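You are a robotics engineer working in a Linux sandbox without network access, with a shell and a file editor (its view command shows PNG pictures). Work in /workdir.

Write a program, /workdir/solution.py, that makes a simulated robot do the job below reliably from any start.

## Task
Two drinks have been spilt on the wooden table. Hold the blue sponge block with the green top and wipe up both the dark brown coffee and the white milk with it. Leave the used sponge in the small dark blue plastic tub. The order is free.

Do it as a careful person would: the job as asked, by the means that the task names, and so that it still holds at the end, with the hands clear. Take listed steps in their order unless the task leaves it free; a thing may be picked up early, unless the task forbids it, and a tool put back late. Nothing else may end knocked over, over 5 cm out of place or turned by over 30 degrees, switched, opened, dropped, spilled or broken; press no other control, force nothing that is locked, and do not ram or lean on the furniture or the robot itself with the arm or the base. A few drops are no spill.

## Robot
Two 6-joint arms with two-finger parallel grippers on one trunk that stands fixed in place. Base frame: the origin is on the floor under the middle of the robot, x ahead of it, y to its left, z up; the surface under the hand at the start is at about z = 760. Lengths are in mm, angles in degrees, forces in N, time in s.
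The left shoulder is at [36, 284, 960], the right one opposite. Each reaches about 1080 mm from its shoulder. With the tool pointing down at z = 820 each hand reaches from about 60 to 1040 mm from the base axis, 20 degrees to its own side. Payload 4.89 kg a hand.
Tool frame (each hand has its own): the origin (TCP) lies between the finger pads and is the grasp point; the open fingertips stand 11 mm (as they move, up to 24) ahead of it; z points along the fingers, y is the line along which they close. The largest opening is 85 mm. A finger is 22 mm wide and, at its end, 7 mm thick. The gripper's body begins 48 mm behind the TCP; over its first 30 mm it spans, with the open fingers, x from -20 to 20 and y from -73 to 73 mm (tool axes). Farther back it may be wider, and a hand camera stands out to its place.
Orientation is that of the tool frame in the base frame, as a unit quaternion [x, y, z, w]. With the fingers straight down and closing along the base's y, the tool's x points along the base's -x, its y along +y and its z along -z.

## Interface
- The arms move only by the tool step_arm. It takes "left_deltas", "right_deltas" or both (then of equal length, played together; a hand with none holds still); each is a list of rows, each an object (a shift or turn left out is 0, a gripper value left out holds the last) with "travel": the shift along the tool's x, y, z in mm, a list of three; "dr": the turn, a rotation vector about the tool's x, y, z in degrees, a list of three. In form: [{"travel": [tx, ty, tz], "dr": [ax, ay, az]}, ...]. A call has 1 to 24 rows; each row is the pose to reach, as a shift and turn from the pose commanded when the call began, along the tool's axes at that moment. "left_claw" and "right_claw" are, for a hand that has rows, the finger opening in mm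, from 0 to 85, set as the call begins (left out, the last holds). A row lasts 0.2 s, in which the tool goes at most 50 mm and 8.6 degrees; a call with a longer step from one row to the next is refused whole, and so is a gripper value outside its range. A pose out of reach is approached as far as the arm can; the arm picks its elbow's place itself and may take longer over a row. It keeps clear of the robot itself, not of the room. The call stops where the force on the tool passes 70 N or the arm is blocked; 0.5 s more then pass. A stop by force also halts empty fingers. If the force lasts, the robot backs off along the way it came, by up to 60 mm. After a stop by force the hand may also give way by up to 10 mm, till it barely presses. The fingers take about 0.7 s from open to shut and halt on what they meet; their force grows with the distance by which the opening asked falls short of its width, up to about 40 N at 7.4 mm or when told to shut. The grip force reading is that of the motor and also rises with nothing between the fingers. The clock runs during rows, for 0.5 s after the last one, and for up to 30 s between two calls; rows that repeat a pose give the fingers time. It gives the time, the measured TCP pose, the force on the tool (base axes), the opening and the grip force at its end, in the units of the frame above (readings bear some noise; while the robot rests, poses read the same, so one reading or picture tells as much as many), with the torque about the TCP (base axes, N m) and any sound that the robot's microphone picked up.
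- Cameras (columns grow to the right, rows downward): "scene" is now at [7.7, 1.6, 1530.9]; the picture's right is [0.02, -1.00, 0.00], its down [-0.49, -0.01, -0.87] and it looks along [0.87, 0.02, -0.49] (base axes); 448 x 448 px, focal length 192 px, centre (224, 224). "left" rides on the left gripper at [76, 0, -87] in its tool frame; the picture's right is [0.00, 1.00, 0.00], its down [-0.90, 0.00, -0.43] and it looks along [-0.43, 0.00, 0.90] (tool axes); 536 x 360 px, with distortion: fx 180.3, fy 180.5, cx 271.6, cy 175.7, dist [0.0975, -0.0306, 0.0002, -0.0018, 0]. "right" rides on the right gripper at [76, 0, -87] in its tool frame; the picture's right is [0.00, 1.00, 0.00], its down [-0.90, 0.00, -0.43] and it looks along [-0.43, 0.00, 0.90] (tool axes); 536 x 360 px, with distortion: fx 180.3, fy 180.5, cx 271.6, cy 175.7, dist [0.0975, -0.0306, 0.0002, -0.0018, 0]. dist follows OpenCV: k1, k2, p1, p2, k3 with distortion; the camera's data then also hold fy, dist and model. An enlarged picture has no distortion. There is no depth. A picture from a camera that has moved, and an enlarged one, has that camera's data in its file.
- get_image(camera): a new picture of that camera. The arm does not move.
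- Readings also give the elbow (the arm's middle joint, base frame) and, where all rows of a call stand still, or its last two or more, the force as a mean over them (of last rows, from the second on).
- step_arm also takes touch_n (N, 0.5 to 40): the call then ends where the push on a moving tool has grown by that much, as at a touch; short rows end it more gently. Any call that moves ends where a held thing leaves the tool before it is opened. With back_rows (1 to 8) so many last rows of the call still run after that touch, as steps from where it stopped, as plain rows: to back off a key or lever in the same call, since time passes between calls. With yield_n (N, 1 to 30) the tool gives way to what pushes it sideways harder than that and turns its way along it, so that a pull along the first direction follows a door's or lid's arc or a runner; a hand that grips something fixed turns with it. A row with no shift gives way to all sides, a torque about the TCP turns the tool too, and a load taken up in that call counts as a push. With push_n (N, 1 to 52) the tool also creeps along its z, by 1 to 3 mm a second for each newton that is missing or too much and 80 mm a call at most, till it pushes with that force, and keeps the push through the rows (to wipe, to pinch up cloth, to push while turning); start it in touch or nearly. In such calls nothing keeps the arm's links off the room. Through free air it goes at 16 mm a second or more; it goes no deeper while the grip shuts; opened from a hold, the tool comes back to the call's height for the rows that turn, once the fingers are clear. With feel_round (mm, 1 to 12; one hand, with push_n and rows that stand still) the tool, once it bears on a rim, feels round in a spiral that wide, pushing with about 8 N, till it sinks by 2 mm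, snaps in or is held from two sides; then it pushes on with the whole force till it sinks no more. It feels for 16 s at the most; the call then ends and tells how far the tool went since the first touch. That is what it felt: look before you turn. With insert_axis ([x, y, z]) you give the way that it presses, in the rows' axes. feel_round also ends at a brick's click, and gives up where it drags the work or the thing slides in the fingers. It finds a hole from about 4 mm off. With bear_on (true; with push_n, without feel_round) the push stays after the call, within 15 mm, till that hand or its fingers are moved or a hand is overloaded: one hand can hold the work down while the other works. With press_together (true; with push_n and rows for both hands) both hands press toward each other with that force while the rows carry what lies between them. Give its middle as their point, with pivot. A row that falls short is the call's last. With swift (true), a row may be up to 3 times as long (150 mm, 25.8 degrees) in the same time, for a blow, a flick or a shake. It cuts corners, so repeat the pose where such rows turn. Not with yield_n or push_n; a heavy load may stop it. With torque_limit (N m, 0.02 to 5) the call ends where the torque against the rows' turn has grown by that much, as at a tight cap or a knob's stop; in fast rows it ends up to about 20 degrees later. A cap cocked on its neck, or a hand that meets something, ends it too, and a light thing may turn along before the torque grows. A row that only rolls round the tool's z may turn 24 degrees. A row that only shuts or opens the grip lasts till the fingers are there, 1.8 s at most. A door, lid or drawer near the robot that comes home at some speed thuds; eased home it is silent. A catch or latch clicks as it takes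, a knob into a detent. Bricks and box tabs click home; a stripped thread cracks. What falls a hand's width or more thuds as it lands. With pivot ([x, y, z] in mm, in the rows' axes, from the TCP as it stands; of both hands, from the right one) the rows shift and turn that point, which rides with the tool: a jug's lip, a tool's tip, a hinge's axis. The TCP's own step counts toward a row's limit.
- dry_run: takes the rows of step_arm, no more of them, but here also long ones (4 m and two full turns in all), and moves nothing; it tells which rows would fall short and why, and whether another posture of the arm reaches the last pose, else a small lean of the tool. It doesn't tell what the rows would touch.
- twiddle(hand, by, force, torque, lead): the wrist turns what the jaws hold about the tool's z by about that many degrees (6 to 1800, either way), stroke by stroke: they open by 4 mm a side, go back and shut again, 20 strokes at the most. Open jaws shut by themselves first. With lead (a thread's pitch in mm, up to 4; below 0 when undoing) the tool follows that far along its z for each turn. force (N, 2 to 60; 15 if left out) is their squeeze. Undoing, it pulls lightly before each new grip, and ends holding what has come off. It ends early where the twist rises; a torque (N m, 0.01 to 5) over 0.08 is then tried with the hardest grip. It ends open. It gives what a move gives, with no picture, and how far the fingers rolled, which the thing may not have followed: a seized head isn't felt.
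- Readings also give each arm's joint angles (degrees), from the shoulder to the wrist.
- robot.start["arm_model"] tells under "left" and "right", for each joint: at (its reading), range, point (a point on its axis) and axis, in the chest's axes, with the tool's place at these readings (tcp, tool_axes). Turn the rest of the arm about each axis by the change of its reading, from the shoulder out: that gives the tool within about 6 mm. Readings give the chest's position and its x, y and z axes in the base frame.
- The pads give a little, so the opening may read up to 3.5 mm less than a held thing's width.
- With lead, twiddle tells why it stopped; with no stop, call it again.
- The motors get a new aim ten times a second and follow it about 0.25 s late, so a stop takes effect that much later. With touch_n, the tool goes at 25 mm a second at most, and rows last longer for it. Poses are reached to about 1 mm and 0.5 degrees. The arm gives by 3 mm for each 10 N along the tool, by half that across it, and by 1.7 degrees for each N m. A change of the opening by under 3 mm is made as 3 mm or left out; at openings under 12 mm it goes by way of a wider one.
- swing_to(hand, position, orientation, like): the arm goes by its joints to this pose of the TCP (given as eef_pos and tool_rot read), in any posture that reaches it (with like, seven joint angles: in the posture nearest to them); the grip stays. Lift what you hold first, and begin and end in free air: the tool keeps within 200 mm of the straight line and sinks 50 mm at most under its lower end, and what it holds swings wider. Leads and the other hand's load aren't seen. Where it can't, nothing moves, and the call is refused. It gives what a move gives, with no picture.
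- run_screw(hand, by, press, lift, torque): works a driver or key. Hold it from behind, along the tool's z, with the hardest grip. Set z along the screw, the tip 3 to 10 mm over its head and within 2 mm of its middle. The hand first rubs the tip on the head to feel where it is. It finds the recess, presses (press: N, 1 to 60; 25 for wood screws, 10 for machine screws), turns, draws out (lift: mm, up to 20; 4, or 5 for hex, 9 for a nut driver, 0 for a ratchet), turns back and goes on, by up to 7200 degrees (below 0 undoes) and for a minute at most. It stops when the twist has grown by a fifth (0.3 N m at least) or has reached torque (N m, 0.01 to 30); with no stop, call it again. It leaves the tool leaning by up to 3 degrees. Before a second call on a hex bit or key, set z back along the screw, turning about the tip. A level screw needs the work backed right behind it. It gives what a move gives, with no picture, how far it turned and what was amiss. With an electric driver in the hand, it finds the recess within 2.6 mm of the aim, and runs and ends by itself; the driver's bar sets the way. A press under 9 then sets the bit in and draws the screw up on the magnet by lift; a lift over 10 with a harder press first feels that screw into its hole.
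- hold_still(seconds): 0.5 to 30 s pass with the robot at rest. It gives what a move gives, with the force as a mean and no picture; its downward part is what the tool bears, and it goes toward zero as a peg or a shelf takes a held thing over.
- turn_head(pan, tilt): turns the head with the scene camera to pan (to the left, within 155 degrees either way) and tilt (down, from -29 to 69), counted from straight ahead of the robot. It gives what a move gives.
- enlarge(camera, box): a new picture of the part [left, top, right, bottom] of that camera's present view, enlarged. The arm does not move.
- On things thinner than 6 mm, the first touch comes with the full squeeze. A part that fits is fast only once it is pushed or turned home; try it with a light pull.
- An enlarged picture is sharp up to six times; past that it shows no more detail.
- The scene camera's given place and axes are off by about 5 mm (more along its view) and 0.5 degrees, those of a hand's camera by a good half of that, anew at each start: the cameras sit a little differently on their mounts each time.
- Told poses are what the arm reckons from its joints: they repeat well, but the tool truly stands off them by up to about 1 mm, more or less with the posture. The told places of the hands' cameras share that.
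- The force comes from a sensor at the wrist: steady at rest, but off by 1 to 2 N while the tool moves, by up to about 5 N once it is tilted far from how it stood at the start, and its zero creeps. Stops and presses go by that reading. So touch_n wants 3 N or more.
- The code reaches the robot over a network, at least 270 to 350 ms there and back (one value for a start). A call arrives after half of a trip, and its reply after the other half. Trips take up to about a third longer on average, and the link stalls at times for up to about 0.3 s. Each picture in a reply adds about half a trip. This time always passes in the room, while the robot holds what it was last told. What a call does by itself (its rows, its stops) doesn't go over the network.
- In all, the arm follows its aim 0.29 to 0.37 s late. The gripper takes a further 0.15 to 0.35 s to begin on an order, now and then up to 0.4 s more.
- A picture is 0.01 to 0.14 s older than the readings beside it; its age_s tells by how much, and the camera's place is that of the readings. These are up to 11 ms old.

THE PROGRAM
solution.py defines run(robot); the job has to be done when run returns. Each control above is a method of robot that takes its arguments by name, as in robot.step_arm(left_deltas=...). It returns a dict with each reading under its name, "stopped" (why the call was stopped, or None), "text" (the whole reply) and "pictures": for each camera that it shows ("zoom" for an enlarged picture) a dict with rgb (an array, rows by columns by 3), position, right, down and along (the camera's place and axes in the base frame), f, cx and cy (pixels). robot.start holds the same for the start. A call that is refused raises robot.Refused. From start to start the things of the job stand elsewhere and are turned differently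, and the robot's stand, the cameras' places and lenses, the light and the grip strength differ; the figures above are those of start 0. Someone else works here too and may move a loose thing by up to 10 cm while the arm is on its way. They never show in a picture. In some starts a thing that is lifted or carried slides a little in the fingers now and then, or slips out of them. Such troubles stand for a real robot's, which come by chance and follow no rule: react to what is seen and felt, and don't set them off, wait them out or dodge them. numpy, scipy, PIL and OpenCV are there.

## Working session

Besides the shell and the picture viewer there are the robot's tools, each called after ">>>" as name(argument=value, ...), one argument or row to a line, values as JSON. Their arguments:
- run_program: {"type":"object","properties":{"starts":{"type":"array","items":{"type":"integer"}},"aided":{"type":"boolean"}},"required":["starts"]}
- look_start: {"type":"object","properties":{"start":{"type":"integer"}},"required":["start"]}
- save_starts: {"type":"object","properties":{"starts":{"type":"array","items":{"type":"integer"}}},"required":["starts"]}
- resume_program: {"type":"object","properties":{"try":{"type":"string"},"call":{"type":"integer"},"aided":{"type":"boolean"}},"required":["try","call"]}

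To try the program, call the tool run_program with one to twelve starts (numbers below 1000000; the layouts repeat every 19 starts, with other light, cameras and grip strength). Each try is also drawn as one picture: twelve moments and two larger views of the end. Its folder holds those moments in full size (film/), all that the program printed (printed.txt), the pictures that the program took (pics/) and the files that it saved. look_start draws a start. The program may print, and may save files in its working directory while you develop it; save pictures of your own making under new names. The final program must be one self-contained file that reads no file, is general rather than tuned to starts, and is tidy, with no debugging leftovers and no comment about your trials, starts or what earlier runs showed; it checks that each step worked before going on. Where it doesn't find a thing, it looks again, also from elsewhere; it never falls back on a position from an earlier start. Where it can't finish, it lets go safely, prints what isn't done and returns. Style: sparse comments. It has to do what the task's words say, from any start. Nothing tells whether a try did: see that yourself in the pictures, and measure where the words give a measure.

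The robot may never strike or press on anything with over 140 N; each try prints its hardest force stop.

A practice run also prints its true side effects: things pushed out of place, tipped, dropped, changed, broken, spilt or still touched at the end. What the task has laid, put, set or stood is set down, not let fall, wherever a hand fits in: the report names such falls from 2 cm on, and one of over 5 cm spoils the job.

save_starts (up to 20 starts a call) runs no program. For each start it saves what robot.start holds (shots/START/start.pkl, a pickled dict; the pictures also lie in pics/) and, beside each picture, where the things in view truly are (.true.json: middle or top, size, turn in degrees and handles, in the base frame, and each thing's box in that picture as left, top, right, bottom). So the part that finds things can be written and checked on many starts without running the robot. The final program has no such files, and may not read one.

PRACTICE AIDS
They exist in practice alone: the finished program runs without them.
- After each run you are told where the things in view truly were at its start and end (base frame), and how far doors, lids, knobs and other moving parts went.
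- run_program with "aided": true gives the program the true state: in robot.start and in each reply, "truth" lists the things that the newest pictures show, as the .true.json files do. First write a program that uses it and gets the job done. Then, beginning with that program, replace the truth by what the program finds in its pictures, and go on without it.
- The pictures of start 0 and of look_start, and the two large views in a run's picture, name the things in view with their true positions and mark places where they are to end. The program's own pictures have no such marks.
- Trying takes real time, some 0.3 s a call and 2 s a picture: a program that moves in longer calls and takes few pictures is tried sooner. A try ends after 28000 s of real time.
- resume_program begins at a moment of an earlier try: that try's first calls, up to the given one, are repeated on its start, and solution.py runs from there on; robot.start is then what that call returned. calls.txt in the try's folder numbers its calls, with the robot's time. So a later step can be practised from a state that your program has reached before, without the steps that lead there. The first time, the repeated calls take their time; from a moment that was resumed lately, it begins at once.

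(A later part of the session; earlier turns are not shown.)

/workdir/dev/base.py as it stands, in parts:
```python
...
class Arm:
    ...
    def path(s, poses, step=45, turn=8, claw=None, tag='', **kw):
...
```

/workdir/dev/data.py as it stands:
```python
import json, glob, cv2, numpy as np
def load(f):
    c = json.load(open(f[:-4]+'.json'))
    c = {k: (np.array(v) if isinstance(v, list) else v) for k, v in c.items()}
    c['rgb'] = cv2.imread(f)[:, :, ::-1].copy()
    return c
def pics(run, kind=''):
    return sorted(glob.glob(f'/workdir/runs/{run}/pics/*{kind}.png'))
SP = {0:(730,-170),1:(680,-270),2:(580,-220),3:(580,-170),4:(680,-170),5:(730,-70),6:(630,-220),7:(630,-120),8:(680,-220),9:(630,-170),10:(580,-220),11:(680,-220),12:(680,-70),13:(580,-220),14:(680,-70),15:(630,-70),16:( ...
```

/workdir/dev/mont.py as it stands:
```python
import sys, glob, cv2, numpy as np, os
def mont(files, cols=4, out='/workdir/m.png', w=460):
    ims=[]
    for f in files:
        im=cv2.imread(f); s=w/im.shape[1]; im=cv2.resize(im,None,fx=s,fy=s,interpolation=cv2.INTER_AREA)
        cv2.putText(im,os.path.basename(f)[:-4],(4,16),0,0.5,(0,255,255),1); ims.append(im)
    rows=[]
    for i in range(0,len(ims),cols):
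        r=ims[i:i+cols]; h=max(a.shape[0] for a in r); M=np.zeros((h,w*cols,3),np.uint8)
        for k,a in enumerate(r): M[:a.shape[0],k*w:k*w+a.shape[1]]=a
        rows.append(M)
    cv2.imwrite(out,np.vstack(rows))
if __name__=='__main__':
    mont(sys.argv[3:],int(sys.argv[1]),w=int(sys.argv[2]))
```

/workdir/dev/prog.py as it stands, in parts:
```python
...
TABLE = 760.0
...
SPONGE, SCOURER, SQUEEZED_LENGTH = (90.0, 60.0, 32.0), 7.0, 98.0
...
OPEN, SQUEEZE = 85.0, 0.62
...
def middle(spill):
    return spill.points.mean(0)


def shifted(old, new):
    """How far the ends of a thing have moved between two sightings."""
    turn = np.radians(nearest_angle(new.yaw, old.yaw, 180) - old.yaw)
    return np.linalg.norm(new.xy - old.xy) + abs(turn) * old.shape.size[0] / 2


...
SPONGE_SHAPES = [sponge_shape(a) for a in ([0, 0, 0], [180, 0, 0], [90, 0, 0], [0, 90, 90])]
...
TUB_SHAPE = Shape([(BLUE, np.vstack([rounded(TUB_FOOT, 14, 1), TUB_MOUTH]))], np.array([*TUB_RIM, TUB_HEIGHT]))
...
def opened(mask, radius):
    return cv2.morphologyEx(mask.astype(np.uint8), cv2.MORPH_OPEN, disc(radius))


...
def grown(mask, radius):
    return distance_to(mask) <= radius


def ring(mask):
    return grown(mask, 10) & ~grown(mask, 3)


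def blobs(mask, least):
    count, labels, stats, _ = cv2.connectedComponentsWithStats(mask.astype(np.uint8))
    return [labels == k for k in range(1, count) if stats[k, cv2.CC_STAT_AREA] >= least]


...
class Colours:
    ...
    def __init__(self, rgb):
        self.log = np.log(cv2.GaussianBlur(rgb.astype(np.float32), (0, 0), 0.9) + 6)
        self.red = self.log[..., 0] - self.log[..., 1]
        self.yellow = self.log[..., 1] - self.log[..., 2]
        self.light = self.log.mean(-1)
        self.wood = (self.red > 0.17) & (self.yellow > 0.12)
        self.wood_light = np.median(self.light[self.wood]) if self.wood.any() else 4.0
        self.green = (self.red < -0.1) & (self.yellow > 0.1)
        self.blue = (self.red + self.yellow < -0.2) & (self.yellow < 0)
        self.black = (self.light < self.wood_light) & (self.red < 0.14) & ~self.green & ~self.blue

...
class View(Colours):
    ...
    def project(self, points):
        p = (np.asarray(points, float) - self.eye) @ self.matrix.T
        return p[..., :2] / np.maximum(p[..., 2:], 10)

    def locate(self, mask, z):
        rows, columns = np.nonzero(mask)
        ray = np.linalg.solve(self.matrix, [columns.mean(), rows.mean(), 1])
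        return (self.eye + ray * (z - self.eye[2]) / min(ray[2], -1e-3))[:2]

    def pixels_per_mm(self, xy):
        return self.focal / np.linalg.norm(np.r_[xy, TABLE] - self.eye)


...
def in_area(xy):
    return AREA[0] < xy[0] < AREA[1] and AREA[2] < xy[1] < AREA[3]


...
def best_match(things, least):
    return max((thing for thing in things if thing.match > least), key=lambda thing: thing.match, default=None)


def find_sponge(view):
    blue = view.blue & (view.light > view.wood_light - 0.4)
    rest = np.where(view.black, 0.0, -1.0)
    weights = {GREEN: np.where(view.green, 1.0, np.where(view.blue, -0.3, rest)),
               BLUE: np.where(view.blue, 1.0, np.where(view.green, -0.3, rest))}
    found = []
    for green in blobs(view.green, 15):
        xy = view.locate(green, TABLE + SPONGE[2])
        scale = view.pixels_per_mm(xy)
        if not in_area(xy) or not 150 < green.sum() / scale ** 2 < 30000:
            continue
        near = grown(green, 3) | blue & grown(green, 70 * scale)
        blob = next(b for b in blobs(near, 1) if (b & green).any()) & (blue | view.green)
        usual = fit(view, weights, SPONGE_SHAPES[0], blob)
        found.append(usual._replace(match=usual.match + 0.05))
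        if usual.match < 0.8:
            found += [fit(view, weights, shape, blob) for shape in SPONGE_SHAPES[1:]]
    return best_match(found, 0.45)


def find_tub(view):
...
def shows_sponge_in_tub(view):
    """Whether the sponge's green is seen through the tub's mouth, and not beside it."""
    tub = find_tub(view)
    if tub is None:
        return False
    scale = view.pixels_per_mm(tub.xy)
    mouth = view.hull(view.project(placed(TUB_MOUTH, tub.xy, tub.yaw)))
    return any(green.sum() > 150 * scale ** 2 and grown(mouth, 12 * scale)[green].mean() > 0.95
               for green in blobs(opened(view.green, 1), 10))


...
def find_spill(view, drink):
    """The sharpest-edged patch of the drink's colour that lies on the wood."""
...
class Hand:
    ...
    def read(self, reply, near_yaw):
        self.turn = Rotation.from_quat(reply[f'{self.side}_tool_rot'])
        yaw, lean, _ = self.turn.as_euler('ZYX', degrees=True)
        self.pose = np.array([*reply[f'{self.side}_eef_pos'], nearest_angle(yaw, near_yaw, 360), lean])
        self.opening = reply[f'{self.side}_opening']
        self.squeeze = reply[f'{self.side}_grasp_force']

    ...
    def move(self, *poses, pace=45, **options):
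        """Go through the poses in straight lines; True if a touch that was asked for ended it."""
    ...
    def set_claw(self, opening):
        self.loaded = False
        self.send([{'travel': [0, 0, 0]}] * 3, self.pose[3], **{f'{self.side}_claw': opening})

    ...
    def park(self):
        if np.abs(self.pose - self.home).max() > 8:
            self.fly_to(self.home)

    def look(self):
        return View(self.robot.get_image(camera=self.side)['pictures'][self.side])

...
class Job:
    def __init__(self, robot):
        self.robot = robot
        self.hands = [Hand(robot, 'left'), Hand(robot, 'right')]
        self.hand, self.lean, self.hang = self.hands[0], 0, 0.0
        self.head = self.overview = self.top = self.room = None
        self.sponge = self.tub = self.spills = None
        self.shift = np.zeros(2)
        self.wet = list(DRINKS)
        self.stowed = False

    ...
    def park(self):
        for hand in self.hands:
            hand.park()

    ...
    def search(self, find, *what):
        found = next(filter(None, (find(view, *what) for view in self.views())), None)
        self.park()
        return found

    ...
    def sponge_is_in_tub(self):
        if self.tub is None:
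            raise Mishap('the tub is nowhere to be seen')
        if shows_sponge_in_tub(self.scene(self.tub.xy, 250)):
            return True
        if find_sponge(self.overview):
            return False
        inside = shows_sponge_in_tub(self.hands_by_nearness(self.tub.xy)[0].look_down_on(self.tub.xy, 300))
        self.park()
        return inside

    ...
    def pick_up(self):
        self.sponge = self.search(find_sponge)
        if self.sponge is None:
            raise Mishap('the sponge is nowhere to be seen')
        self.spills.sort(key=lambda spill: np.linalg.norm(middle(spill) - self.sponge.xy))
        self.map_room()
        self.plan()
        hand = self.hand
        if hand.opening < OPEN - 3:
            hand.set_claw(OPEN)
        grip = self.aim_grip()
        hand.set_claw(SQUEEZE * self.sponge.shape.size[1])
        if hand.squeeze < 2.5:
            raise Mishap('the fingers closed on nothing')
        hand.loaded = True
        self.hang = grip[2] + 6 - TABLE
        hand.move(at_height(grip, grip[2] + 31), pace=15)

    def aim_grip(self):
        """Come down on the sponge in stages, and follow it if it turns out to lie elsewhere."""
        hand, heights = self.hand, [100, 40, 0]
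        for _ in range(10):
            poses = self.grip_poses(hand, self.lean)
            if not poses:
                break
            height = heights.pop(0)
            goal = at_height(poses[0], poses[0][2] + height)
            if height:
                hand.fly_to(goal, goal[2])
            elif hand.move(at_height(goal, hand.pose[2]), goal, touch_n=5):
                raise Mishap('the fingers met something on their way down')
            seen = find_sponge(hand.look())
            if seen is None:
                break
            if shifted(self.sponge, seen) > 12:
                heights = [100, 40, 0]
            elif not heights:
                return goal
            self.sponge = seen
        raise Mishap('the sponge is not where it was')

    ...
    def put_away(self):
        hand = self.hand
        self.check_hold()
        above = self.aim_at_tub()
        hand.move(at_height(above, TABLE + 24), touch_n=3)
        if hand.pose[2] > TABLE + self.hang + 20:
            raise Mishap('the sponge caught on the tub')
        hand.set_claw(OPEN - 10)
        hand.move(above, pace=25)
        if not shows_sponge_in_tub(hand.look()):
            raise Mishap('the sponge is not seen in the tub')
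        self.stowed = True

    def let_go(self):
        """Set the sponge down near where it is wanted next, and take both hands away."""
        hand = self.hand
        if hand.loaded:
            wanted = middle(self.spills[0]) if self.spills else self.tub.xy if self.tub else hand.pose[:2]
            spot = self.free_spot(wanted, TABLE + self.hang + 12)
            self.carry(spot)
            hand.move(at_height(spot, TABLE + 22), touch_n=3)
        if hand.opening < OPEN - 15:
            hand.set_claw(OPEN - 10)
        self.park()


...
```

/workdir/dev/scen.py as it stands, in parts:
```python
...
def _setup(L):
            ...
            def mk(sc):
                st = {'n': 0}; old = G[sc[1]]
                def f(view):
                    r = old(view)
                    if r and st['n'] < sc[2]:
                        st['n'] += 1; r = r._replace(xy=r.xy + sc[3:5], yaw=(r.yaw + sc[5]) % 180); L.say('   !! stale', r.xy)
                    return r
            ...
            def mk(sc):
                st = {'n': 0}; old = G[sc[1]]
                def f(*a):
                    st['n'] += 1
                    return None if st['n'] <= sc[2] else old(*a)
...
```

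```bash
cd /workdir; for s in 1 2; do echo == $s; grep -A22 '!! dropping' runs/011_start$s/log.txt | cut -c1-170; ls runs/011_start$s/pics | tr '\n' ' '; done
```

```text
== 1
   !! dropping at [838. 143. 913. 180.  18.]
51 114.1 carry<aim_at_tub<put_away l 3 {'left_claw': 80} [838.0, 143.6, 913.5] [-180.   18.] F [-0.6, 0.8, 1.5] op 80.4 0.0 el 70.7  
52 116.3 carry<aim_at_tub<put_away l 3 {'left_claw': 37.2} [838.0, 143.6, 913.5] [-180.   18.] F [-0.6, 0.7, 1.6] op 37.6 0.1 el 70.7  
>>> Starting afresh: the sponge slipped out of the fingers.
53 118.5 set_claw<let_go l 3 {'left_claw': 75.0} [838.0, 143.6, 913.5] [-180.   18.] F [-0.8, 0.7, 1.6] op 75.7 0.0 el 70.7  
54 122.4 fly_to<park<park l 14 {} [429.8, 520.7, 1058.2] [-180.    0.] F [0.5, -0.1, -0.1] op 75.7 0.0 el 117.1  
55 scene<<module><_run_code enlarge
      find_tub [948.   47.9] yaw 90.0 m 0.89 size [215. 127.  91.]
56 scene<sponge_is_in_tub<<module> enlarge
      find_tub [946.  49.] yaw 90.0 m 0.91 size [215. 127.  91.]
      shows_sponge_in_tub False
      find_sponge None
57 127.8 fly_to<look_down_on<sponge_is_in_tub l 14 {} [747.6, 47.0, 1056.0] [180.  14.] F [-0.4, 0.6, 1.1] op 75.7 0.0 el 64.3  
58 look<look_down_on<sponge_is_in_tub get_image
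      find_tub [956.6  45.5] yaw 89.0 m 0.91 size [215. 127.  91.]
      shows_sponge_in_tub False
59 132.2 fly_to<park<park l 14 {} [430.1, 520.1, 1058.4] [-180.    1.] F [0.2, -0.2, 0.1] op 75.7 0.0 el 117.3  
      find_sponge None
60 scene<views<search enlarge
      find_sponge [725.9 105. ] yaw 17.0 m 0.97 size [90. 60. 32.]
61 135.0 set_claw<pick_up l 3 {'left_claw': 85.0} [430.4, 520.1, 1058.7] [-180.    0.] F [0.0, -0.3, 0.0] op 85.2 0.0 el 117.2  
62 138.8 fly_to<aim_grip<pick_up l 13 {} [718.5, 102.4, 891.1] [-163.   18.] F [-0.3, 1.3, 1.7] op 85.2 0.0 el 88.7  
63 look<aim_grip<pick_up get_image
000_left.json 000_left.png 000_right.json 000_right.png 000_scene.json 000_scene.png 005_scene.json 005_scene.png 006_zoom.json 006_zoom.png 009_left.json 009_left.png 011_left.json 011_left.png 014_zoom.json 014_zoom.png 017_left.json 017_left.png 019_left.json 019_left.png 022_left.json 022_left.png 025_left.json 025_left.png 036_zoom.json 036_zoom.png 037_left.json 037_left.png 044_zoom.json 044_zoom.png 045_left.json 045_left.png 054_zoom.json 054_zoom.png 056_left.json 056_left.png 062_zoom.json 062_zoom.png 063_left.json 063_left.png 064_zoom.json 064_zoom.png 072_zoom.json 072_zoom.png 073_zoom.json 073_zoom.png 076_left.json 076_left.png 078_zoom.json 078_zoom.png 082_left.json 082_left.png 085_zoom.json 085_zoom.png 086_zoom.json 086_zoom.png 088_left.json 088_left.png 091_zoom.json 091_zoom.png 093_left.json 093_left.png 096_zoom.json 096_zoom.png 097_zoom.json 097_zoom.png 099_left.json 099_left.png 102_zoom.json 102_zoom.png 104_left.json 104_left.png 107_zoom.json 107_zoom.png 108_zoom.json 108_zoom.png 110_left.json 110_left.png 113_zoom.json 113_zoom.png 115_left.json 115_left.png 117_zoom.json 117_zoom.png 118_zoom.json 118_zoom.png 121_left.json 121_left.png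 123_zoom.json 123_zoom.png 125_left.json 125_left.png 128_zoom.json 128_zoom.png 129_zoom.json 129_zoom.png 131_left.json 131_left.png 133_zoom.json 133_zoom.png 136_left.json 136_left.png 138_zoom.json 138_zoom.png 139_zoom.json 139_zoom.png 142_left.json 142_left.png 144_zoom.json 144_zoom.png 146_left.json 146_left.png 149_zoom.json 149_zoom.png 150_zoom.json 150_zoom.png 152_left.json 152_left.png 154_zoom.json 154_zoom.png 157_left.json 157_left.png 159_zoom.json 159_zoom.png 160_zoom.json 160_zoom.png 162_left.json 162_left.png 164_zoom.json 164_zoom.png 167_left.json 167_left.png == 2
   !! dropping at [789. 145. 915. 180.  -0.]
51 114.2 carry<aim_at_tub<put_away l 3 {'left_claw': 80} [789.0, 145.0, 915.1] [180.  -0.] F [0.3, -0.1, 0.1] op 80.7 0.1 el 62.9  
52 116.5 carry<aim_at_tub<put_away l 3 {'left_claw': 37.2} [789.0, 145.0, 915.2] [180.  -0.] F [0.2, 0.0, 0.2] op 37.3 0.0 el 62.9  
>>> Starting afresh: the sponge slipped out of the fingers.
53 118.5 set_claw<let_go l 3 {'left_claw': 75.0} [789.0, 145.0, 915.2] [180.  -0.] F [0.2, 0.4, 0.2] op 75.2 0.1 el 62.9  
54 122.1 fly_to<park<park l 13 {} [427.2, 517.7, 1057.4] [-180.    0.] F [0.8, -0.1, 0.0] op 75.2 0.0 el 117.8  
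55 scene<<module><_run_code enlarge
      find_tub [845.  98.] yaw 88.0 m 0.86 size [215. 127.  91.]
56 scene<sponge_is_in_tub<<module> enlarge
      find_tub [842.7  99.2] yaw 88.0 m 0.92 size [215. 127.  91.]
      shows_sponge_in_tub False
      find_sponge [1382.1 -710.4] yaw 47.0 m 0.90 size [60. 32. 90.]
      find_sponge [1382.1 -710.4] yaw 47.0 m 0.90 size [60. 32. 90.]
>>> Starting afresh: the sponge is out of reach.
57 scene<<module><_run_code enlarge
      find_tub [848.2  98.7] yaw 90.0 m 0.86 size [215. 127.  91.]
58 scene<sponge_is_in_tub<<module> enlarge
      find_tub [841.9  98.8] yaw 90.0 m 0.91 size [215. 127.  91.]
      shows_sponge_in_tub False
      find_sponge [1375.5 -708.4] yaw 73.0 m 0.92 size [60. 32. 90.]
      find_sponge [1375.5 -708.4] yaw 73.0 m 0.92 size [60. 32. 90.]
>>> Starting afresh: the sponge is out of reach.
59 scene<<module><_run_code enlarge
000_left.json 000_left.png 000_right.json 000_right.png 000_scene.json 000_scene.png 005_scene.json 005_scene.png 006_zoom.json 006_zoom.png 009_left.json 009_left.png 011_left.json 011_left.png 014_zoom.json 014_zoom.png 017_left.json 017_left.png 019_left.json 019_left.png 022_left.json 022_left.png 025_left.json 025_left.png 036_zoom.json 036_zoom.png 037_left.json 037_left.png 044_zoom.json 044_zoom.png 045_left.json 045_left.png 055_zoom.json 055_zoom.png 056_left.json 056_left.png 063_zoom.json 063_zoom.png 064_left.json 064_left.png 065_zoom.json 065_zoom.png 073_zoom.json 073_zoom.png 074_zoom.json 074_zoom.png 075_zoom.json 075_zoom.png 076_zoom.json 076_zoom.png 078_zoom.json 078_zoom.png 079_zoom.json 079_zoom.png 080_zoom.json 080_zoom.png 081_zoom.json 081_zoom.png 082_zoom.json 082_zoom.png 083_zoom.json 083_zoom.png 084_zoom.json 084_zoom.png 086_zoom.json 086_zoom.png 087_zoom.json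 087_zoom.png 088_zoom.json 088_zoom.png 089_zoom.json 089_zoom.png 090_zoom.json 090_zoom.png 091_zoom.json 091_zoom.png 092_zoom.json 092_zoom.png 095_left.json 095_left.png 097_zoom.json 097_zoom.png 098_zoom.json 098_zoom.png 099_zoom.json 099_zoom.png 100_zoom.json 100_zoom.png 101_zoom.json 101_zoom.png 
```

```bash
cd /workdir; grep -A8 '^63 look' runs/011_start1/log.txt | cut -c1-150; python3 dev/mont.py 3 520 runs/011_start1/pics/{072_zoom,078_zoom,082_left}.png runs/011_start2/pics/{073_zoom,074_zoom,095_left}.png
```

```text
63 look<aim_grip<pick_up get_image
      find_sponge None
>>> Starting afresh: the sponge is not where it was.
64 143.0 fly_to<park<park l 13 {} [428.4, 518.7, 1060.8] [-180.    0.] F [0.5, 0.0, 0.8] op 85.2 0.0 el 117.2  
65 scene<<module><_run_code enlarge
      find_tub [948.  48.] yaw 90.0 m 0.89 size [215. 127.  91.]
66 scene<sponge_is_in_tub<<module> enlarge
      find_tub [946.  49.] yaw 90.0 m 0.91 size [215. 127.  91.]
      shows_sponge_in_tub False
```

View /workdir/m.png

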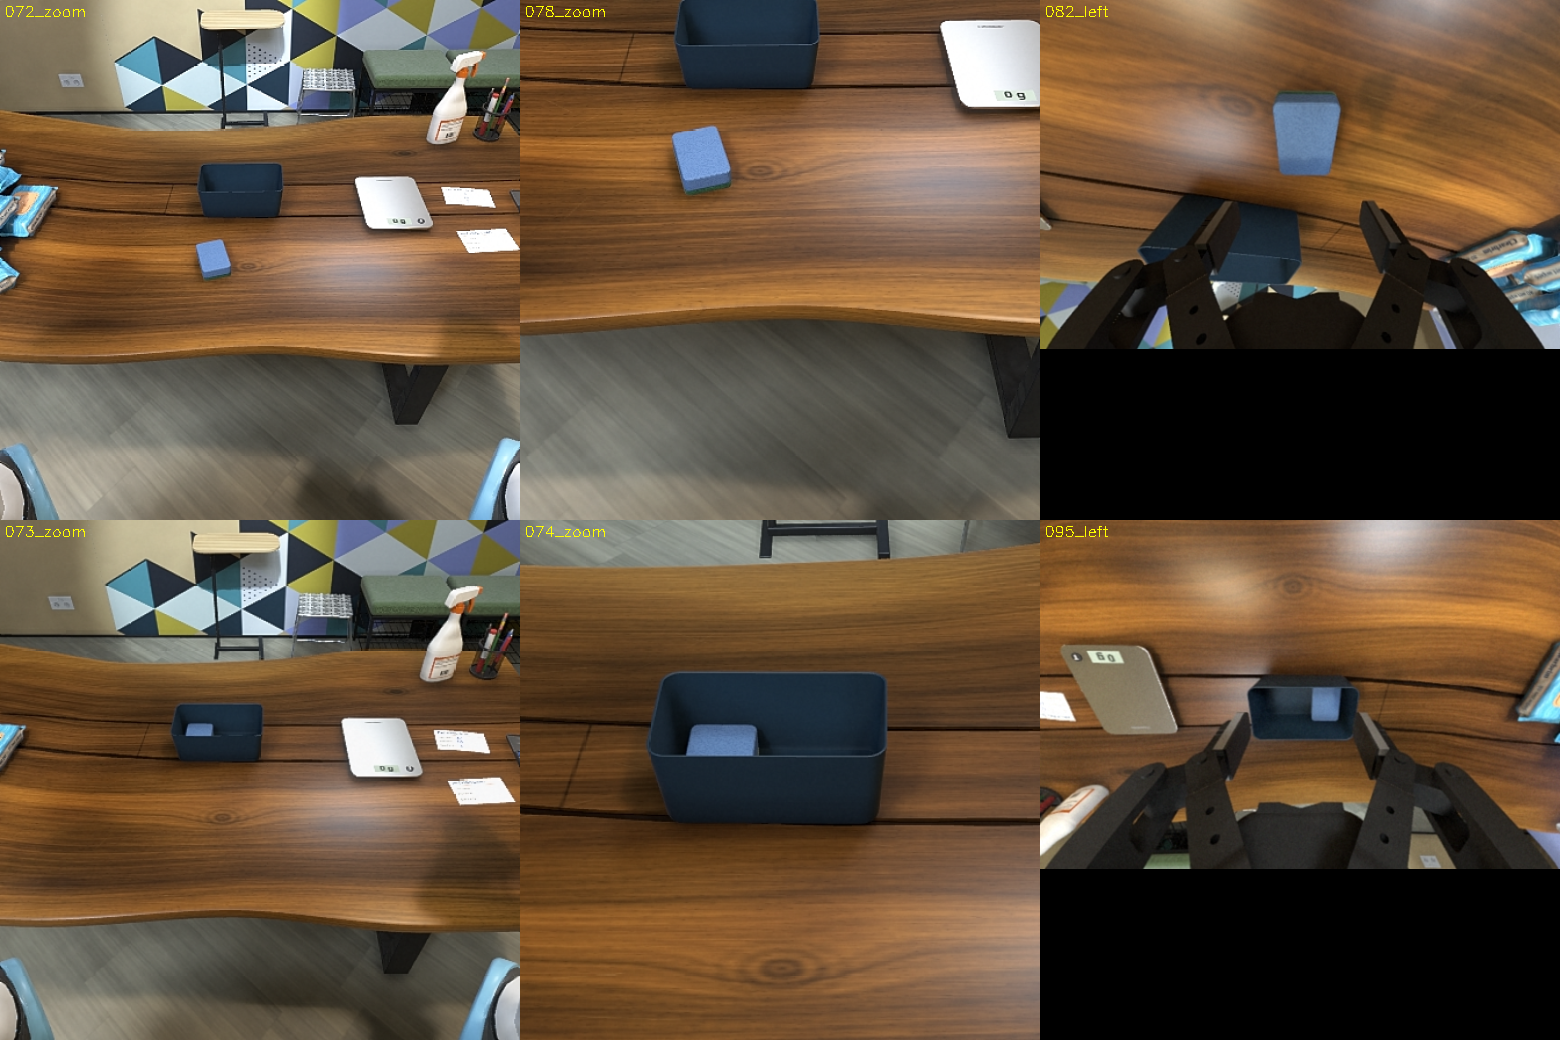

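```bash
cd /workdir/dev; cat > t10.py <<'E'
from data import *
from prog import *
import sys
def show(f):
    v=View(load(f)); 
    b=v.blue&(v.light>v.wood_light-0.1)
    out=[]
    for m in blobs(opened(b,2),40):
        xy=v.locate(m,TABLE+20)
        if not in_area(xy): continue
        a=m.sum()/v.pixels_per_mm(xy)**2
        if a<600: continue
        out.append(f'({xy[0]:.0f},{xy[1]:.0f}) a{a:.0f} r{np.median(v.red[m]):.2f} y{np.median(v.yellow[m]):.2f} l{np.median(v.light[m])-v.wood_light:.2f}')
    print(f[-28:],' | '.join(o for o in out))
for f in ['011_start1/pics/072_zoom','011_start1/pics/078_zoom','011_start1/pics/082_left','011_start1/pics/076_left','011_start2/pics/073_zoom','011_start2/pics/074_zoom','011_start2/pics/095_left']: show(f'/workdir/runs/{f}.png')
for r in ['010_start132','010_start133','010_start119','010_start115','010_start131','010_start118']:
    show(pics(r,'zoom')[0]); show(pics(r,'left')[3]); show(pics(r,'left')[-1])
E
python3 t10.py
```

```text
011_start1/pics/072_zoom.png (1027,706) a3691 r-0.60 y-0.21 l0.58 | (885,593) a7188 r-0.46 y-0.12 l0.81 | (920,669) a1432 r-0.46 y-0.15 l0.63 | (709,111) a5167 r-0.26 y-0.30 l0.68 | (674,566) a1659 r-0.47 y-0.13 l0.71
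011_start1/pics/078_zoom.png (710,111) a5269 r-0.26 y-0.30 l0.63
011_start1/pics/082_left.png (724,106) a6777 r-0.24 y-0.23 l0.42 | (876,626) a9608 r-0.42 y-0.08 l0.77
011_start1/pics/076_left.png (726,106) a9802 r-0.24 y-0.24 l0.46 | (987,647) a25173 r-0.45 y-0.11 l0.60
011_start2/pics/073_zoom.png (886,160) a2441 r-0.27 y-0.29 l0.50 | (868,640) a2769 r-0.47 y-0.14 l0.90
011_start2/pics/074_zoom.png (887,160) a2137 r-0.28 y-0.30 l0.49
011_start2/pics/095_left.png (865,647) a13008 r-0.48 y-0.10 l0.74 | (860,151) a5847 r-0.25 y-0.26 l0.37
0_start132/pics/006_zoom.png (1000,661) a8809 r-0.50 y-0.16 l0.78 | (942,-657) a2422 r-0.20 y-0.35 l0.59 | (707,-221) a1980 r-0.30 y-0.32 l0.23
0_start132/pics/017_left.png (730,-171) a1117 r-0.31 y-0.39 l0.14
0_start132/pics/106_left.png (989,50) a978 r-0.19 y-0.16 l-0.01
0_start133/pics/006_zoom.png (1001,693) a3071 r-0.46 y-0.14 l0.89 | (925,-621) a5214 r-0.14 y-0.29 l0.66 | (686,-160) a1334 r-0.21 y-0.22 l0.22
0_start133/pics/017_left.png (730,-122) a761 r-0.27 y-0.30 l0.07
0_start133/pics/108_left.png (990,101) a1448 r-0.16 y-0.09 l0.06
0_start119/pics/006_zoom.png (916,-532) a5506 r-0.15 y-0.32 l0.63 | (689,-66) a1656 r-0.23 y-0.26 l0.25
0_start119/pics/017_left.png (926,-513) a2263 r-0.08 y-0.18 l0.94
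0_start119/pics/108_left.png (981,201) a1303 r-0.17 y-0.12 l-0.03
0_start115/pics/006_zoom.png (1071,719) a2856 r-0.58 y-0.20 l0.59 | (921,610) a7505 r-0.45 y-0.10 l0.77 | (963,683) a793 r-0.44 y-0.13 l0.64 | (700,573) a1073 r-0.45 y-0.15 l0.70 | (656,-256) a1642 r-0.25 y-0.28 l0.22
0_start115/pics/017_left.png (680,-223) a918 r-0.25 y-0.36 l0.12
0_start115/pics/107_left.png (938,-4) a1521 r-0.13 y-0.14 l0.05
0_start131/pics/006_zoom.png (764,-591) a2176 r-0.16 y-0.09 l0.35 | (529,198) a847 r-0.16 y-0.04 l1.09 | (489,-163) a1625 r-0.39 y-0.30 l0.15
0_start131/pics/016_left.png 
0_start131/pics/105_left.png 
0_start118/pics/006_zoom.png (973,678) a2867 r-0.57 y-0.06 l0.83 | (876,-617) a4520 r-0.27 y-0.38 l0.65 | (642,-170) a1774 r-0.35 y-0.32 l0.21
0_start118/pics/017_left.png (858,-606) a1705 r-0.08 y-0.18 l0.86
0_start118/pics/107_left.png (937,100) a826 r-0.17 y-0.12 l-0.07
```

```bash
cd /workdir/dev; python3 - <<'E'
s=open('prog.py').read()
def rep(a,b):
    global s
    assert s.count(a)==1,a
    s=s.replace(a,b)
rep("""        self.black = (self.light""","""        self.pale_blue = self.blue & (self.light > self.wood_light + 0.25) & (self.yellow < 0.6 * self.red)
        self.black = (self.light""")
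rep("""def find_sponge(view):
    blue""","""def find_sponge(view, released=None):
    \"\"\"Go by the green top; near where the sponge left the hand it may have tumbled, so blue will do there.\"\"\"
    blue""")
rep("""    for green in blobs(view.green, 15):
        xy = view.locate(green, TABLE + SPONGE[2])
        scale = view.pixels_per_mm(xy)
        if not in_area(xy) or not 150 < green.sum() / scale ** 2 < 30000:
            continue
        near = grown(green, 3) | blue & grown(green, 70 * scale)
        blob = next(b for b in blobs(near, 1) if (b & green).any()) & (blue | view.green)
""","""    marks = blobs(view.green, 15)
    if released is not None:
        marks += [mark for mark in blobs(opened(view.pale_blue, 3), 100)
                  if np.linalg.norm(view.locate(mark, TABLE) - released) < 350]
    for mark in marks:
        xy = view.locate(mark, TABLE + SPONGE[2])
        scale = view.pixels_per_mm(xy)
        if not in_area(xy) or not 150 < mark.sum() / scale ** 2 < 30000:
            continue
        near = grown(mark, 3) | blue & grown(mark, 70 * scale)
        blob = next(b for b in blobs(near, 1) if (b & mark).any()) & (blue | view.green)
""")
rep("""    return max((thing for thing in things if thing.match > least), key=lambda thing: thing.match, default=None)
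""","""    likely = [thing for thing in things if thing.match > least and in_area(thing.xy)]
    return max(likely, key=lambda thing: thing.match, default=None)
""")
rep('''"""Whether the sponge's green is seen''','''"""Whether the sponge's green or blue is seen''')
rep("""    return any(green.sum() > 150 * scale ** 2 and grown(mouth, 12 * scale)[green].mean() > 0.95
               for green in blobs(opened(view.green, 1), 10))
""","""    marks = blobs(opened(view.green, 1), 150 * scale ** 2) + blobs(opened(view.pale_blue, 3), 1000 * scale ** 2)
    return any(grown(mouth, 12 * scale)[mark].mean() > 0.95 for mark in marks)
""")
rep("self.sponge = self.tub = self.spills = None","self.sponge = self.released = self.tub = self.spills = None")
rep("if find_sponge(self.overview):","if find_sponge(self.overview, self.released):")
rep("self.search(find_sponge)","self.search(find_sponge, self.released)")
rep("seen = find_sponge(hand.look())","seen = find_sponge(hand.look(), self.released)")
rep("""        hand.set_claw(OPEN - 10)
        hand.move(above""","""        self.release()
        hand.move(above""")
rep("""            hand.set_claw(OPEN - 10)
        self.park()
""","""            self.release()
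        self.park()
""")
rep("""    def let_go(self):
""","""    def release(self):
        self.released = self.hand.pose[:2]
        self.hand.set_claw(OPEN - 10)

    def let_go(self):
""")
open('prog.py','w').write(s)
s=open('scen.py').read()
s=s.replace("def f(view):\n                    r = old(view)","def f(*a):\n                    r = old(*a)")
open('scen.py','w').write(s)
E
cat > t11.py <<'E'
from data import *
from prog import *
import time
def d(t): return None if t is None else f'{t.xy.round()} {t.yaw:.0f} m{t.match:.2f} #{[s is t.shape for s in SPONGE_SHAPES].index(True)}'
for f,rel in [('011_start1/pics/072_zoom',(838,143)),('011_start1/pics/078_zoom',(838,143)),('011_start1/pics/082_left',(838,143)),('011_start1/pics/076_left',(838,143)),('011_start2/pics/073_zoom',(789,145)),('011_start2/pics/074_zoom',(789,145)),('011_start2/pics/095_left',(789,145))]:
    v=View(load(f'/workdir/runs/{f}.png')); t=time.time(); r=find_sponge(v,np.array(rel)); print(f,d(r),round(time.time()-t,2),shows_sponge_in_tub(v))
# false positives on empty tubs / consistency
import glob,os
fp=0;n=0
for r in sorted(glob.glob('/workdir/runs/00[89]_*')+glob.glob('/workdir/runs/010_*')):
    r=os.path.basename(r); z=pics(r,'zoom'); l=pics(r,'left')
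    for f in [z[0],z[-1] if r.startswith('010') else z[1]]+l[1:4]:
        v=View(load(f)); n+=1
        if shows_sponge_in_tub(v): print('FP',f)
        a=find_sponge(v); b=find_sponge(v,np.array([800,100]))
        if (a is None)!=(b is None) or (a and shifted(a,b)>4): print('diff',f[-30:],d(a),d(b))
    if r.startswith('010') and not shows_sponge_in_tub(View(load(l[-1]))): print('miss',r)
print(n)
E
python3 t11.py
```

```text
011_start1/pics/072_zoom [713. 112.] 14 m0.91 #1 0.29 False
011_start1/pics/078_zoom [712. 112.] 16 m0.97 #1 0.61 False
011_start1/pics/082_left [730. 107.] 16 m0.99 #1 0.33 False
011_start1/pics/076_left [731. 105.] 16 m0.99 #1 0.3 False
011_start2/pics/073_zoom [814. 167.] 89 m0.97 #3 0.61 True
011_start2/pics/074_zoom [810. 168.] 90 m0.97 #3 0.33 True
011_start2/pics/095_left [1152. -725.] 16 m1.00 #2 0.55 True
105
```

```bash
cd /workdir/dev; cat > t12.py <<'E'
from data import *
from prog import *
import prog, glob, os
rec=[]
old=prog.fit
def fit2(view,w,shape,blob):
    t=old(view,w,shape,blob)
    if shape is not TUB_SHAPE and t.match>0.45: rec.append((t,float((view.red[ring(blob)]>0.05).mean())))
    return t
prog.fit=fit2
good=[];bad=[]
for r in sorted(glob.glob('/workdir/runs/009_*')+glob.glob('/workdir/runs/01[01]_*')):
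    r=os.path.basename(r); st=int(r.split('start')[1]); sp=np.array(SP[st%19])
    z=pics(r,'zoom'); l=pics(r,'left')
    for f in [z[0]]+l[1:6]+([x for x in l[8:]] if r=='011_start2' else []):
        rec.clear(); prog.find_sponge(View(load(f)))
        for t,w in rec:
            if np.linalg.norm(t.xy-sp)<40: good.append((w,f[-32:]))
            elif np.linalg.norm(t.xy-sp)>300: bad.append((round(w,2),round(t.match,2),t.xy.round().tolist(),f[-32:]))
print(sorted(good)[:6],len(good)); print(sorted(bad,reverse=True)[:14],len(bad))
E
python3 t12.py
```

```text
[(0.3415409054805401, 's/010_start131/pics/006_zoom.png'), (0.7484499557130204, 's/010_start118/pics/006_zoom.png'), (0.8103499850433742, 's/009_start112/pics/019_left.png'), (0.8125, 'uns/011_start7/pics/017_left.png'), (0.8194945848375451, 's/010_start131/pics/021_left.png'), (0.8234628442097321, 's/009_start109/pics/016_left.png')] 171
[(1.0, np.float64(0.94), [796.0, 87.0], 'uns/011_start8/pics/077_left.png'), (0.87, np.float64(0.82), [546.0, 371.0], 'uns/011_start2/pics/064_left.png'), (0.86, np.float64(0.82), [546.0, 370.0], 'uns/011_start2/pics/056_left.png'), (0.85, np.float64(0.95), [796.0, 88.0], 'uns/011_start8/pics/080_left.png'), (0.85, np.float64(0.89), [1225.0, -677.0], 'uns/011_start2/pics/017_left.png'), (0.85, 0.55, [1192.0, -637.0], 'uns/011_start2/pics/017_left.png'), (0.78, np.float64(0.81), [505.0, 232.0], 'uns/011_start2/pics/045_left.png'), (0.76, 1.0, [1317.0, -670.0], 's/009_start112/pics/006_zoom.png'), (0.75, np.float64(0.94), [795.0, 88.0], 'uns/011_start8/pics/082_left.png'), (0.6, 1.0, [1152.0, -725.0], 'uns/011_start2/pics/095_left.png'), (0.6, np.float64(0.62), [1177.0, -761.0], 'uns/011_start2/pics/095_left.png'), (0.07, np.float64(0.49), [992.0, 74.0], 's/009_start113/pics/108_left.png'),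 (0.07, np.float64(0.49), [986.0, 91.0], 's/009_start113/pics/108_left.png'), (0.07, np.float64(0.46), [981.0, 77.0], 's/009_start113/pics/108_left.png')] 18
```

```bash
cd /workdir/dev; python3 - <<'E'
from data import *
from prog import *
ims=[]
for f,xy in [('011_start2/pics/017_left',(1225,-677)),('009_start112/pics/006_zoom',(1317,-670)),('011_start2/pics/095_left',(1152,-725))]:
    v=View(load(f'/workdir/runs/{f}.png')); u=v.project([*xy,790]).astype(int); im=v.rgb[:,:,::-1].copy()
    cv2.circle(im,tuple(int(a) for a in u),22,(0,0,255),1); ims.append(cv2.resize(im,None,fx=360/im.shape[0],fy=360/im.shape[0]))
    print([ (int(b.sum()), v.locate(b,792).round(), round(float(np.median(v.red[b])),2), round(float(np.median(v.yellow[b])),2)) for b in blobs(v.green,15) if in_area(v.locate(b,792))])
cv2.imwrite('/workdir/m.png',np.hstack(ims))
E
```

```text
[(4139, array([ 578., -210.]), -0.47, 0.42), (19, array([1123., -632.]), -0.18, 0.46)]
[(36, array([1128., -641.]), -0.16, 0.44), (948, array([ 519., -176.]), -0.42, 0.4)]
[(21, array([1155., -653.]), -0.16, 0.32)]
```

View /workdir/m.png

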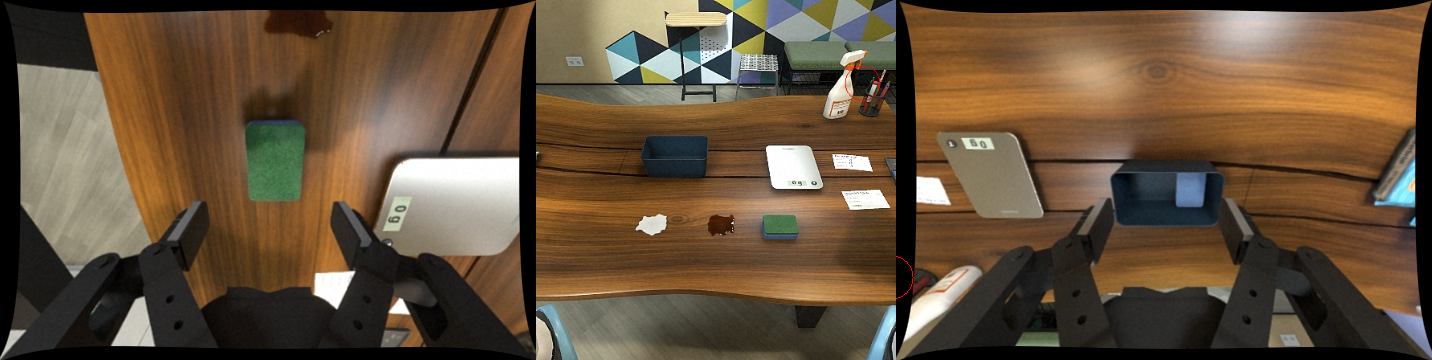

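```bash
cd /workdir/dev; python3 - <<'E'
s=open('prog.py').read()
def rep(a,b):
    global s
    assert s.count(a)==1,a
    s=s.replace(a,b)
rep("""        if not in_area(xy) or not 150 < mark.sum() / scale ** 2 < 30000:
            continue
        near = grown(mark, 3) | blue & grown(mark, 70 * scale)
        blob = next(b for b in blobs(near, 1) if (b & mark).any()) & (blue | view.green)
""","""        near = grown(mark, 3) | blue & grown(mark, 70 * scale)
        blob = next(b for b in blobs(near, 1) if (b & mark).any()) & (blue | view.green)
        if not in_area(xy) or not 2200 < blob.sum() / scale ** 2 < 40000:
            continue
""")
open('prog.py','w').write(s)
E
cat > t12.py <<'E'
from data import *
from prog import *
import prog, glob, os, time
from multiprocessing import Pool
rec=[]
old=prog.fit
def fit2(view,w,shape,blob):
    t=old(view,w,shape,blob)
    if shape is not TUB_SHAPE: rec.append((t,blob.sum()/view.pixels_per_mm(t.xy)**2))
    return t
prog.fit=fit2
def one(a):
    f,sp,must=a
    rec.clear(); t0=time.process_time(); r=prog.find_sponge(View(load(f))); dt=time.process_time()-t0
    out=[]
    for t,w in rec:
        out.append(('good' if np.linalg.norm(t.xy-sp)<40 else 'bad',round(w),round(float(t.match),2),t.xy.round().tolist(),f[-32:]))
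    if must and (r is None or np.linalg.norm(r.xy-sp)>40): out.append(('miss',0,0,0,f[-32:]))
    return out+[('time',round(dt,2))]
jobs=[]
for r in sorted(glob.glob('/workdir/runs/00[89]_*')+glob.glob('/workdir/runs/010_*')):
    r=os.path.basename(r); st=int(r.split('start')[1]); sp=np.array(SP[st%19])
    z=pics(r,'zoom'); l=pics(r,'left')
    jobs+=[(z[0],sp,True)]+[(f,sp,False) for f in l[1:6]]
for st in range(39):
    for f in glob.glob(f'/workdir/shots/{st}/pics/*.png'): jobs.append((f,np.array(SP[st%19]),False))
res=[x for o in Pool(4).map(one,jobs) for x in o]
g=sorted(x for x in res if x[0]=='good'); print(len(jobs),len(g),g[:4],g[-2:])
print(sorted([x for x in res if x[0]=='bad'],key=lambda x:-x[2])[:10]); print([x for x in res if x[0]=='miss']); print(max(x for x in res if x[0]=='time'))
E
python3 t12.py; python3 t11.py | head -7
```

```text
243 325 [('good', 4464, 0.01, [691.0, -62.0], 'kdir/shots/24/pics/000_scene.png'), ('good', 4644, 0.14, [721.0, -59.0], 'kdir/shots/24/pics/000_scene.png'), ('good', 4673, -0.32, [726.0, -59.0], 'kdir/shots/24/pics/000_scene.png'), ('good', 4688, 0.45, [728.0, -64.0], 'kdir/shots/24/pics/000_scene.png')] [('good', 21799, 0.97, [586.0, -212.0], 'rkdir/shots/13/pics/000_left.png'), ('good', 21896, 0.95, [684.0, -225.0], 'orkdir/shots/8/pics/000_left.png')]
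[('bad', 6660, 0.95, [718.0, 28.0], 's/009_start113/pics/072_left.png'), ('bad', 8496, 0.92, [718.0, 32.0], 's/009_start113/pics/067_left.png'), ('bad', 7307, 0.92, [718.0, 31.0], 's/009_start113/pics/070_left.png'), ('bad', 14482, 0.71, [982.0, 15.0], 's/009_start113/pics/114_left.png'), ('bad', 15925, 0.64, [995.0, -1.0], 's/009_start113/pics/114_left.png'), ('bad', 17419, 0.63, [1000.0, -22.0], 's/009_start113/pics/114_left.png'), ('bad', 14289, 0.51, [1011.0, 100.0], 's/009_start113/pics/114_left.png'), ('bad', 17178, 0.49, [992.0, 74.0], 's/009_start113/pics/108_left.png'), ('bad', 16651, 0.49, [986.0, 91.0], 's/009_start113/pics/108_left.png'), ('bad', 16410, 0.46, [981.0, 77.0], 's/009_start113/pics/108_left.png')]
[]
('time', 0.41)
011_start1/pics/072_zoom [713. 112.] 14 m0.91 #1 0.3 False
011_start1/pics/078_zoom [712. 112.] 16 m0.97 #1 0.59 False
011_start1/pics/082_left [731. 108.] 16 m1.00 #1 0.66 False
011_start1/pics/076_left [731. 105.] 16 m0.99 #1 0.29 False
011_start2/pics/073_zoom [814. 167.] 89 m0.97 #3 0.28 True
011_start2/pics/074_zoom [810. 168.] 90 m0.97 #3 0.31 True
011_start2/pics/095_left [853. 166.] 90 m0.75 #1 0.29 True
```

```bash
cd /workdir/dev; cat > t13.py <<'E'
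from data import *
from prog import *
import prog, glob, os, time
from multiprocessing import Pool
def one(a):
    f,sp=a
    v=View(load(f)); out=[]
    r=find_tub(v)
    if r and np.linalg.norm(r.xy-sp-[270,320])>35: out.append(('tub',round(float(r.match),2),(r.xy-sp-[270,320]).round().tolist(),f[-32:]))
    for d,o in (('coffee',(18,169)),('milk',(21,370))):
        s=find_spill(v,d)
        if s and np.linalg.norm(middle(s)-sp-o)>45: out.append((d,len(s.points)*4,(middle(s)-sp).round().tolist(),f[-32:]))
    return out
jobs=[]
for r in sorted(glob.glob('/workdir/runs/01[01]_*')):
    r=os.path.basename(r); st=int(r.split('start')[1]); sp=np.array(SP[st%19])
    jobs+=[(f,sp) for f in pics(r)[:45]]
res=[x for o in Pool(4).map(one,jobs) for x in o]
print(len(jobs),len(res))
for x in sorted(res)[:70]: print(*x)
E
time python3 t13.py
```

```text
539 163
coffee 804 [-109.0, 449.0] s/010_start132/pics/068_left.png
coffee 968 [-50.0, 654.0] s/010_start132/pics/097_left.png
coffee 1012 [-107.0, 454.0] s/010_start132/pics/043_left.png
coffee 1040 [-108.0, 451.0] s/010_start132/pics/055_left.png
coffee 1204 [367.0, -86.0] s/010_start115/pics/064_left.png
coffee 1256 [44.0, -538.0] uns/011_start5/pics/026_left.png
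coffee 1292 [56.0, -595.0] uns/011_start5/pics/018_left.png
coffee 1428 [-54.0, 658.0] s/010_start132/pics/087_left.png
coffee 1656 [15.0, -396.0] uns/011_start5/pics/021_left.png
coffee 3096 [306.0, -51.0] uns/011_start5/pics/065_left.png
coffee 3300 [305.0, -49.0] uns/011_start5/pics/057_left.png
milk 796 [-28.0, 548.0] uns/011_start5/pics/074_zoom.png
milk 852 [-29.0, 548.0] uns/011_start5/pics/082_zoom.png
milk 872 [188.0, -92.0] uns/011_start7/pics/017_left.png
milk 920 [331.0, -253.0] uns/011_start9/pics/025_left.png
milk 1004 [207.0, -108.0] uns/011_start1/pics/022_left.png
milk 1044 [147.0, -240.0] s/010_start132/pics/026_left.png
milk 1096 [-32.0, 539.0] ns/011_start12/pics/079_zoom.png
milk 1112 [95.0, -236.0] s/010_start118/pics/022_left.png
milk 1120 [-33.0, 539.0] ns/011_start12/pics/087_zoom.png
milk 1388 [221.0, 908.0] s/010_start133/pics/099_left.png
milk 1428 [214.0, -490.0] uns/011_start4/pics/019_left.png
milk 1472 [81.0, 127.0] uns/011_start6/pics/043_left.png
milk 1484 [318.0, -292.0] s/010_start115/pics/022_left.png
milk 1508 [223.0, -118.0] ns/011_start8/pics/024_right.png
milk 1648 [217.0, -420.0] uns/011_start2/pics/101_zoom.png
milk 1740 [299.0, -338.0] uns/011_start3/pics/016_left.png
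milk 1804 [239.0, -157.0] s/010_start132/pics/022_left.png
milk 1844 [193.0, -103.0] ns/011_start18/pics/078_left.png
milk 1872 [92.0, -269.0] uns/011_start6/pics/022_left.png
milk 1924 [228.0, -144.0] s/010_start133/pics/022_left.png
milk 1968 [313.0, -251.0] s/010_start131/pics/024_left.png
milk 2004 [248.0, -442.0] uns/011_start8/pics/074_zoom.png
milk 2064 [325.0, -269.0] uns/011_start7/pics/028_left.png
milk 2076 [295.0, -10.0] s/010_start133/pics/009_left.png
milk 2204 [427.0, 906.0] ns/011_start18/pics/057_left.png
milk 2232 [132.0, -240.0] uns/011_start2/pics/025_left.png
milk 2296 [296.0, -338.0] uns/011_start4/pics/022_left.png
milk 2320 [300.0, -248.0] uns/011_start5/pics/018_left.png
milk 2368 [-216.0, -485.0] ns/011_start8/pics/027_right.png
milk 2388 [431.0, -62.0] ns/011_start8/pics/058_right.png
milk 2492 [300.0, -251.0] uns/011_start1/pics/019_left.png
milk 2588 [296.0, -244.0] s/010_start118/pics/017_left.png
milk 2604 [107.0, -260.0] uns/011_start7/pics/022_left.png
milk 2616 [428.0, -63.0] ns/011_start8/pics/066_right.png
milk 2712 [-215.0, -270.0] s/010_start131/pics/018_left.png
milk 2952 [304.0, -258.0] ns/011_start8/pics/021_right.png
milk 2956 [-213.0, -68.0] s/010_start131/pics/021_left.png
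milk 2988 [302.0, -17.0] uns/011_start1/pics/009_left.png
milk 3052 [220.0, -444.0] ns/011_start18/pics/073_zoom.png
milk 3148 [381.0, -29.0] uns/011_start4/pics/045_left.png
milk 3228 [412.0, -43.0] uns/011_start4/pics/051_left.png
milk 3400 [139.0, -317.0] uns/011_start6/pics/027_left.png
milk 3536 [334.0, -21.0] uns/011_start7/pics/009_left.png
milk 3620 [146.0, -276.0] uns/011_start3/pics/037_left.png
milk 3724 [317.0, -262.0] s/010_start119/pics/019_left.png
milk 3776 [307.0, -261.0] ns/011_start12/pics/040_left.png
milk 3860 [-357.0, -610.0] uns/011_start5/pics/026_left.png
milk 3912 [129.0, -308.0] uns/011_start5/pics/045_left.png
milk 4260 [97.0, -313.0] uns/011_start5/pics/036_left.png
milk 4388 [312.0, -262.0] uns/011_start4/pics/017_left.png
milk 4416 [229.0, -184.0] ns/011_start18/pics/022_left.png
milk 4436 [391.0, -125.0] uns/011_start4/pics/048_left.png
milk 4564 [229.0, -485.0] ns/011_start18/pics/017_left.png
milk 4660 [303.0, -274.0] uns/011_start6/pics/017_left.png
milk 4728 [328.0, -25.0] uns/011_start8/pics/009_left.png
milk 4892 [320.0, -23.0] ns/011_start12/pics/008_left.png
milk 5164 [327.0, -23.0] s/010_start132/pics/009_left.png
milk 5296 [594.0, -326.0] uns/011_start2/pics/095_left.png
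milk 5344 [139.0, -272.0] s/010_start132/pics/055_left.png
real	0m48.979s
user	1m29.430s
sys	0m7.496s
```

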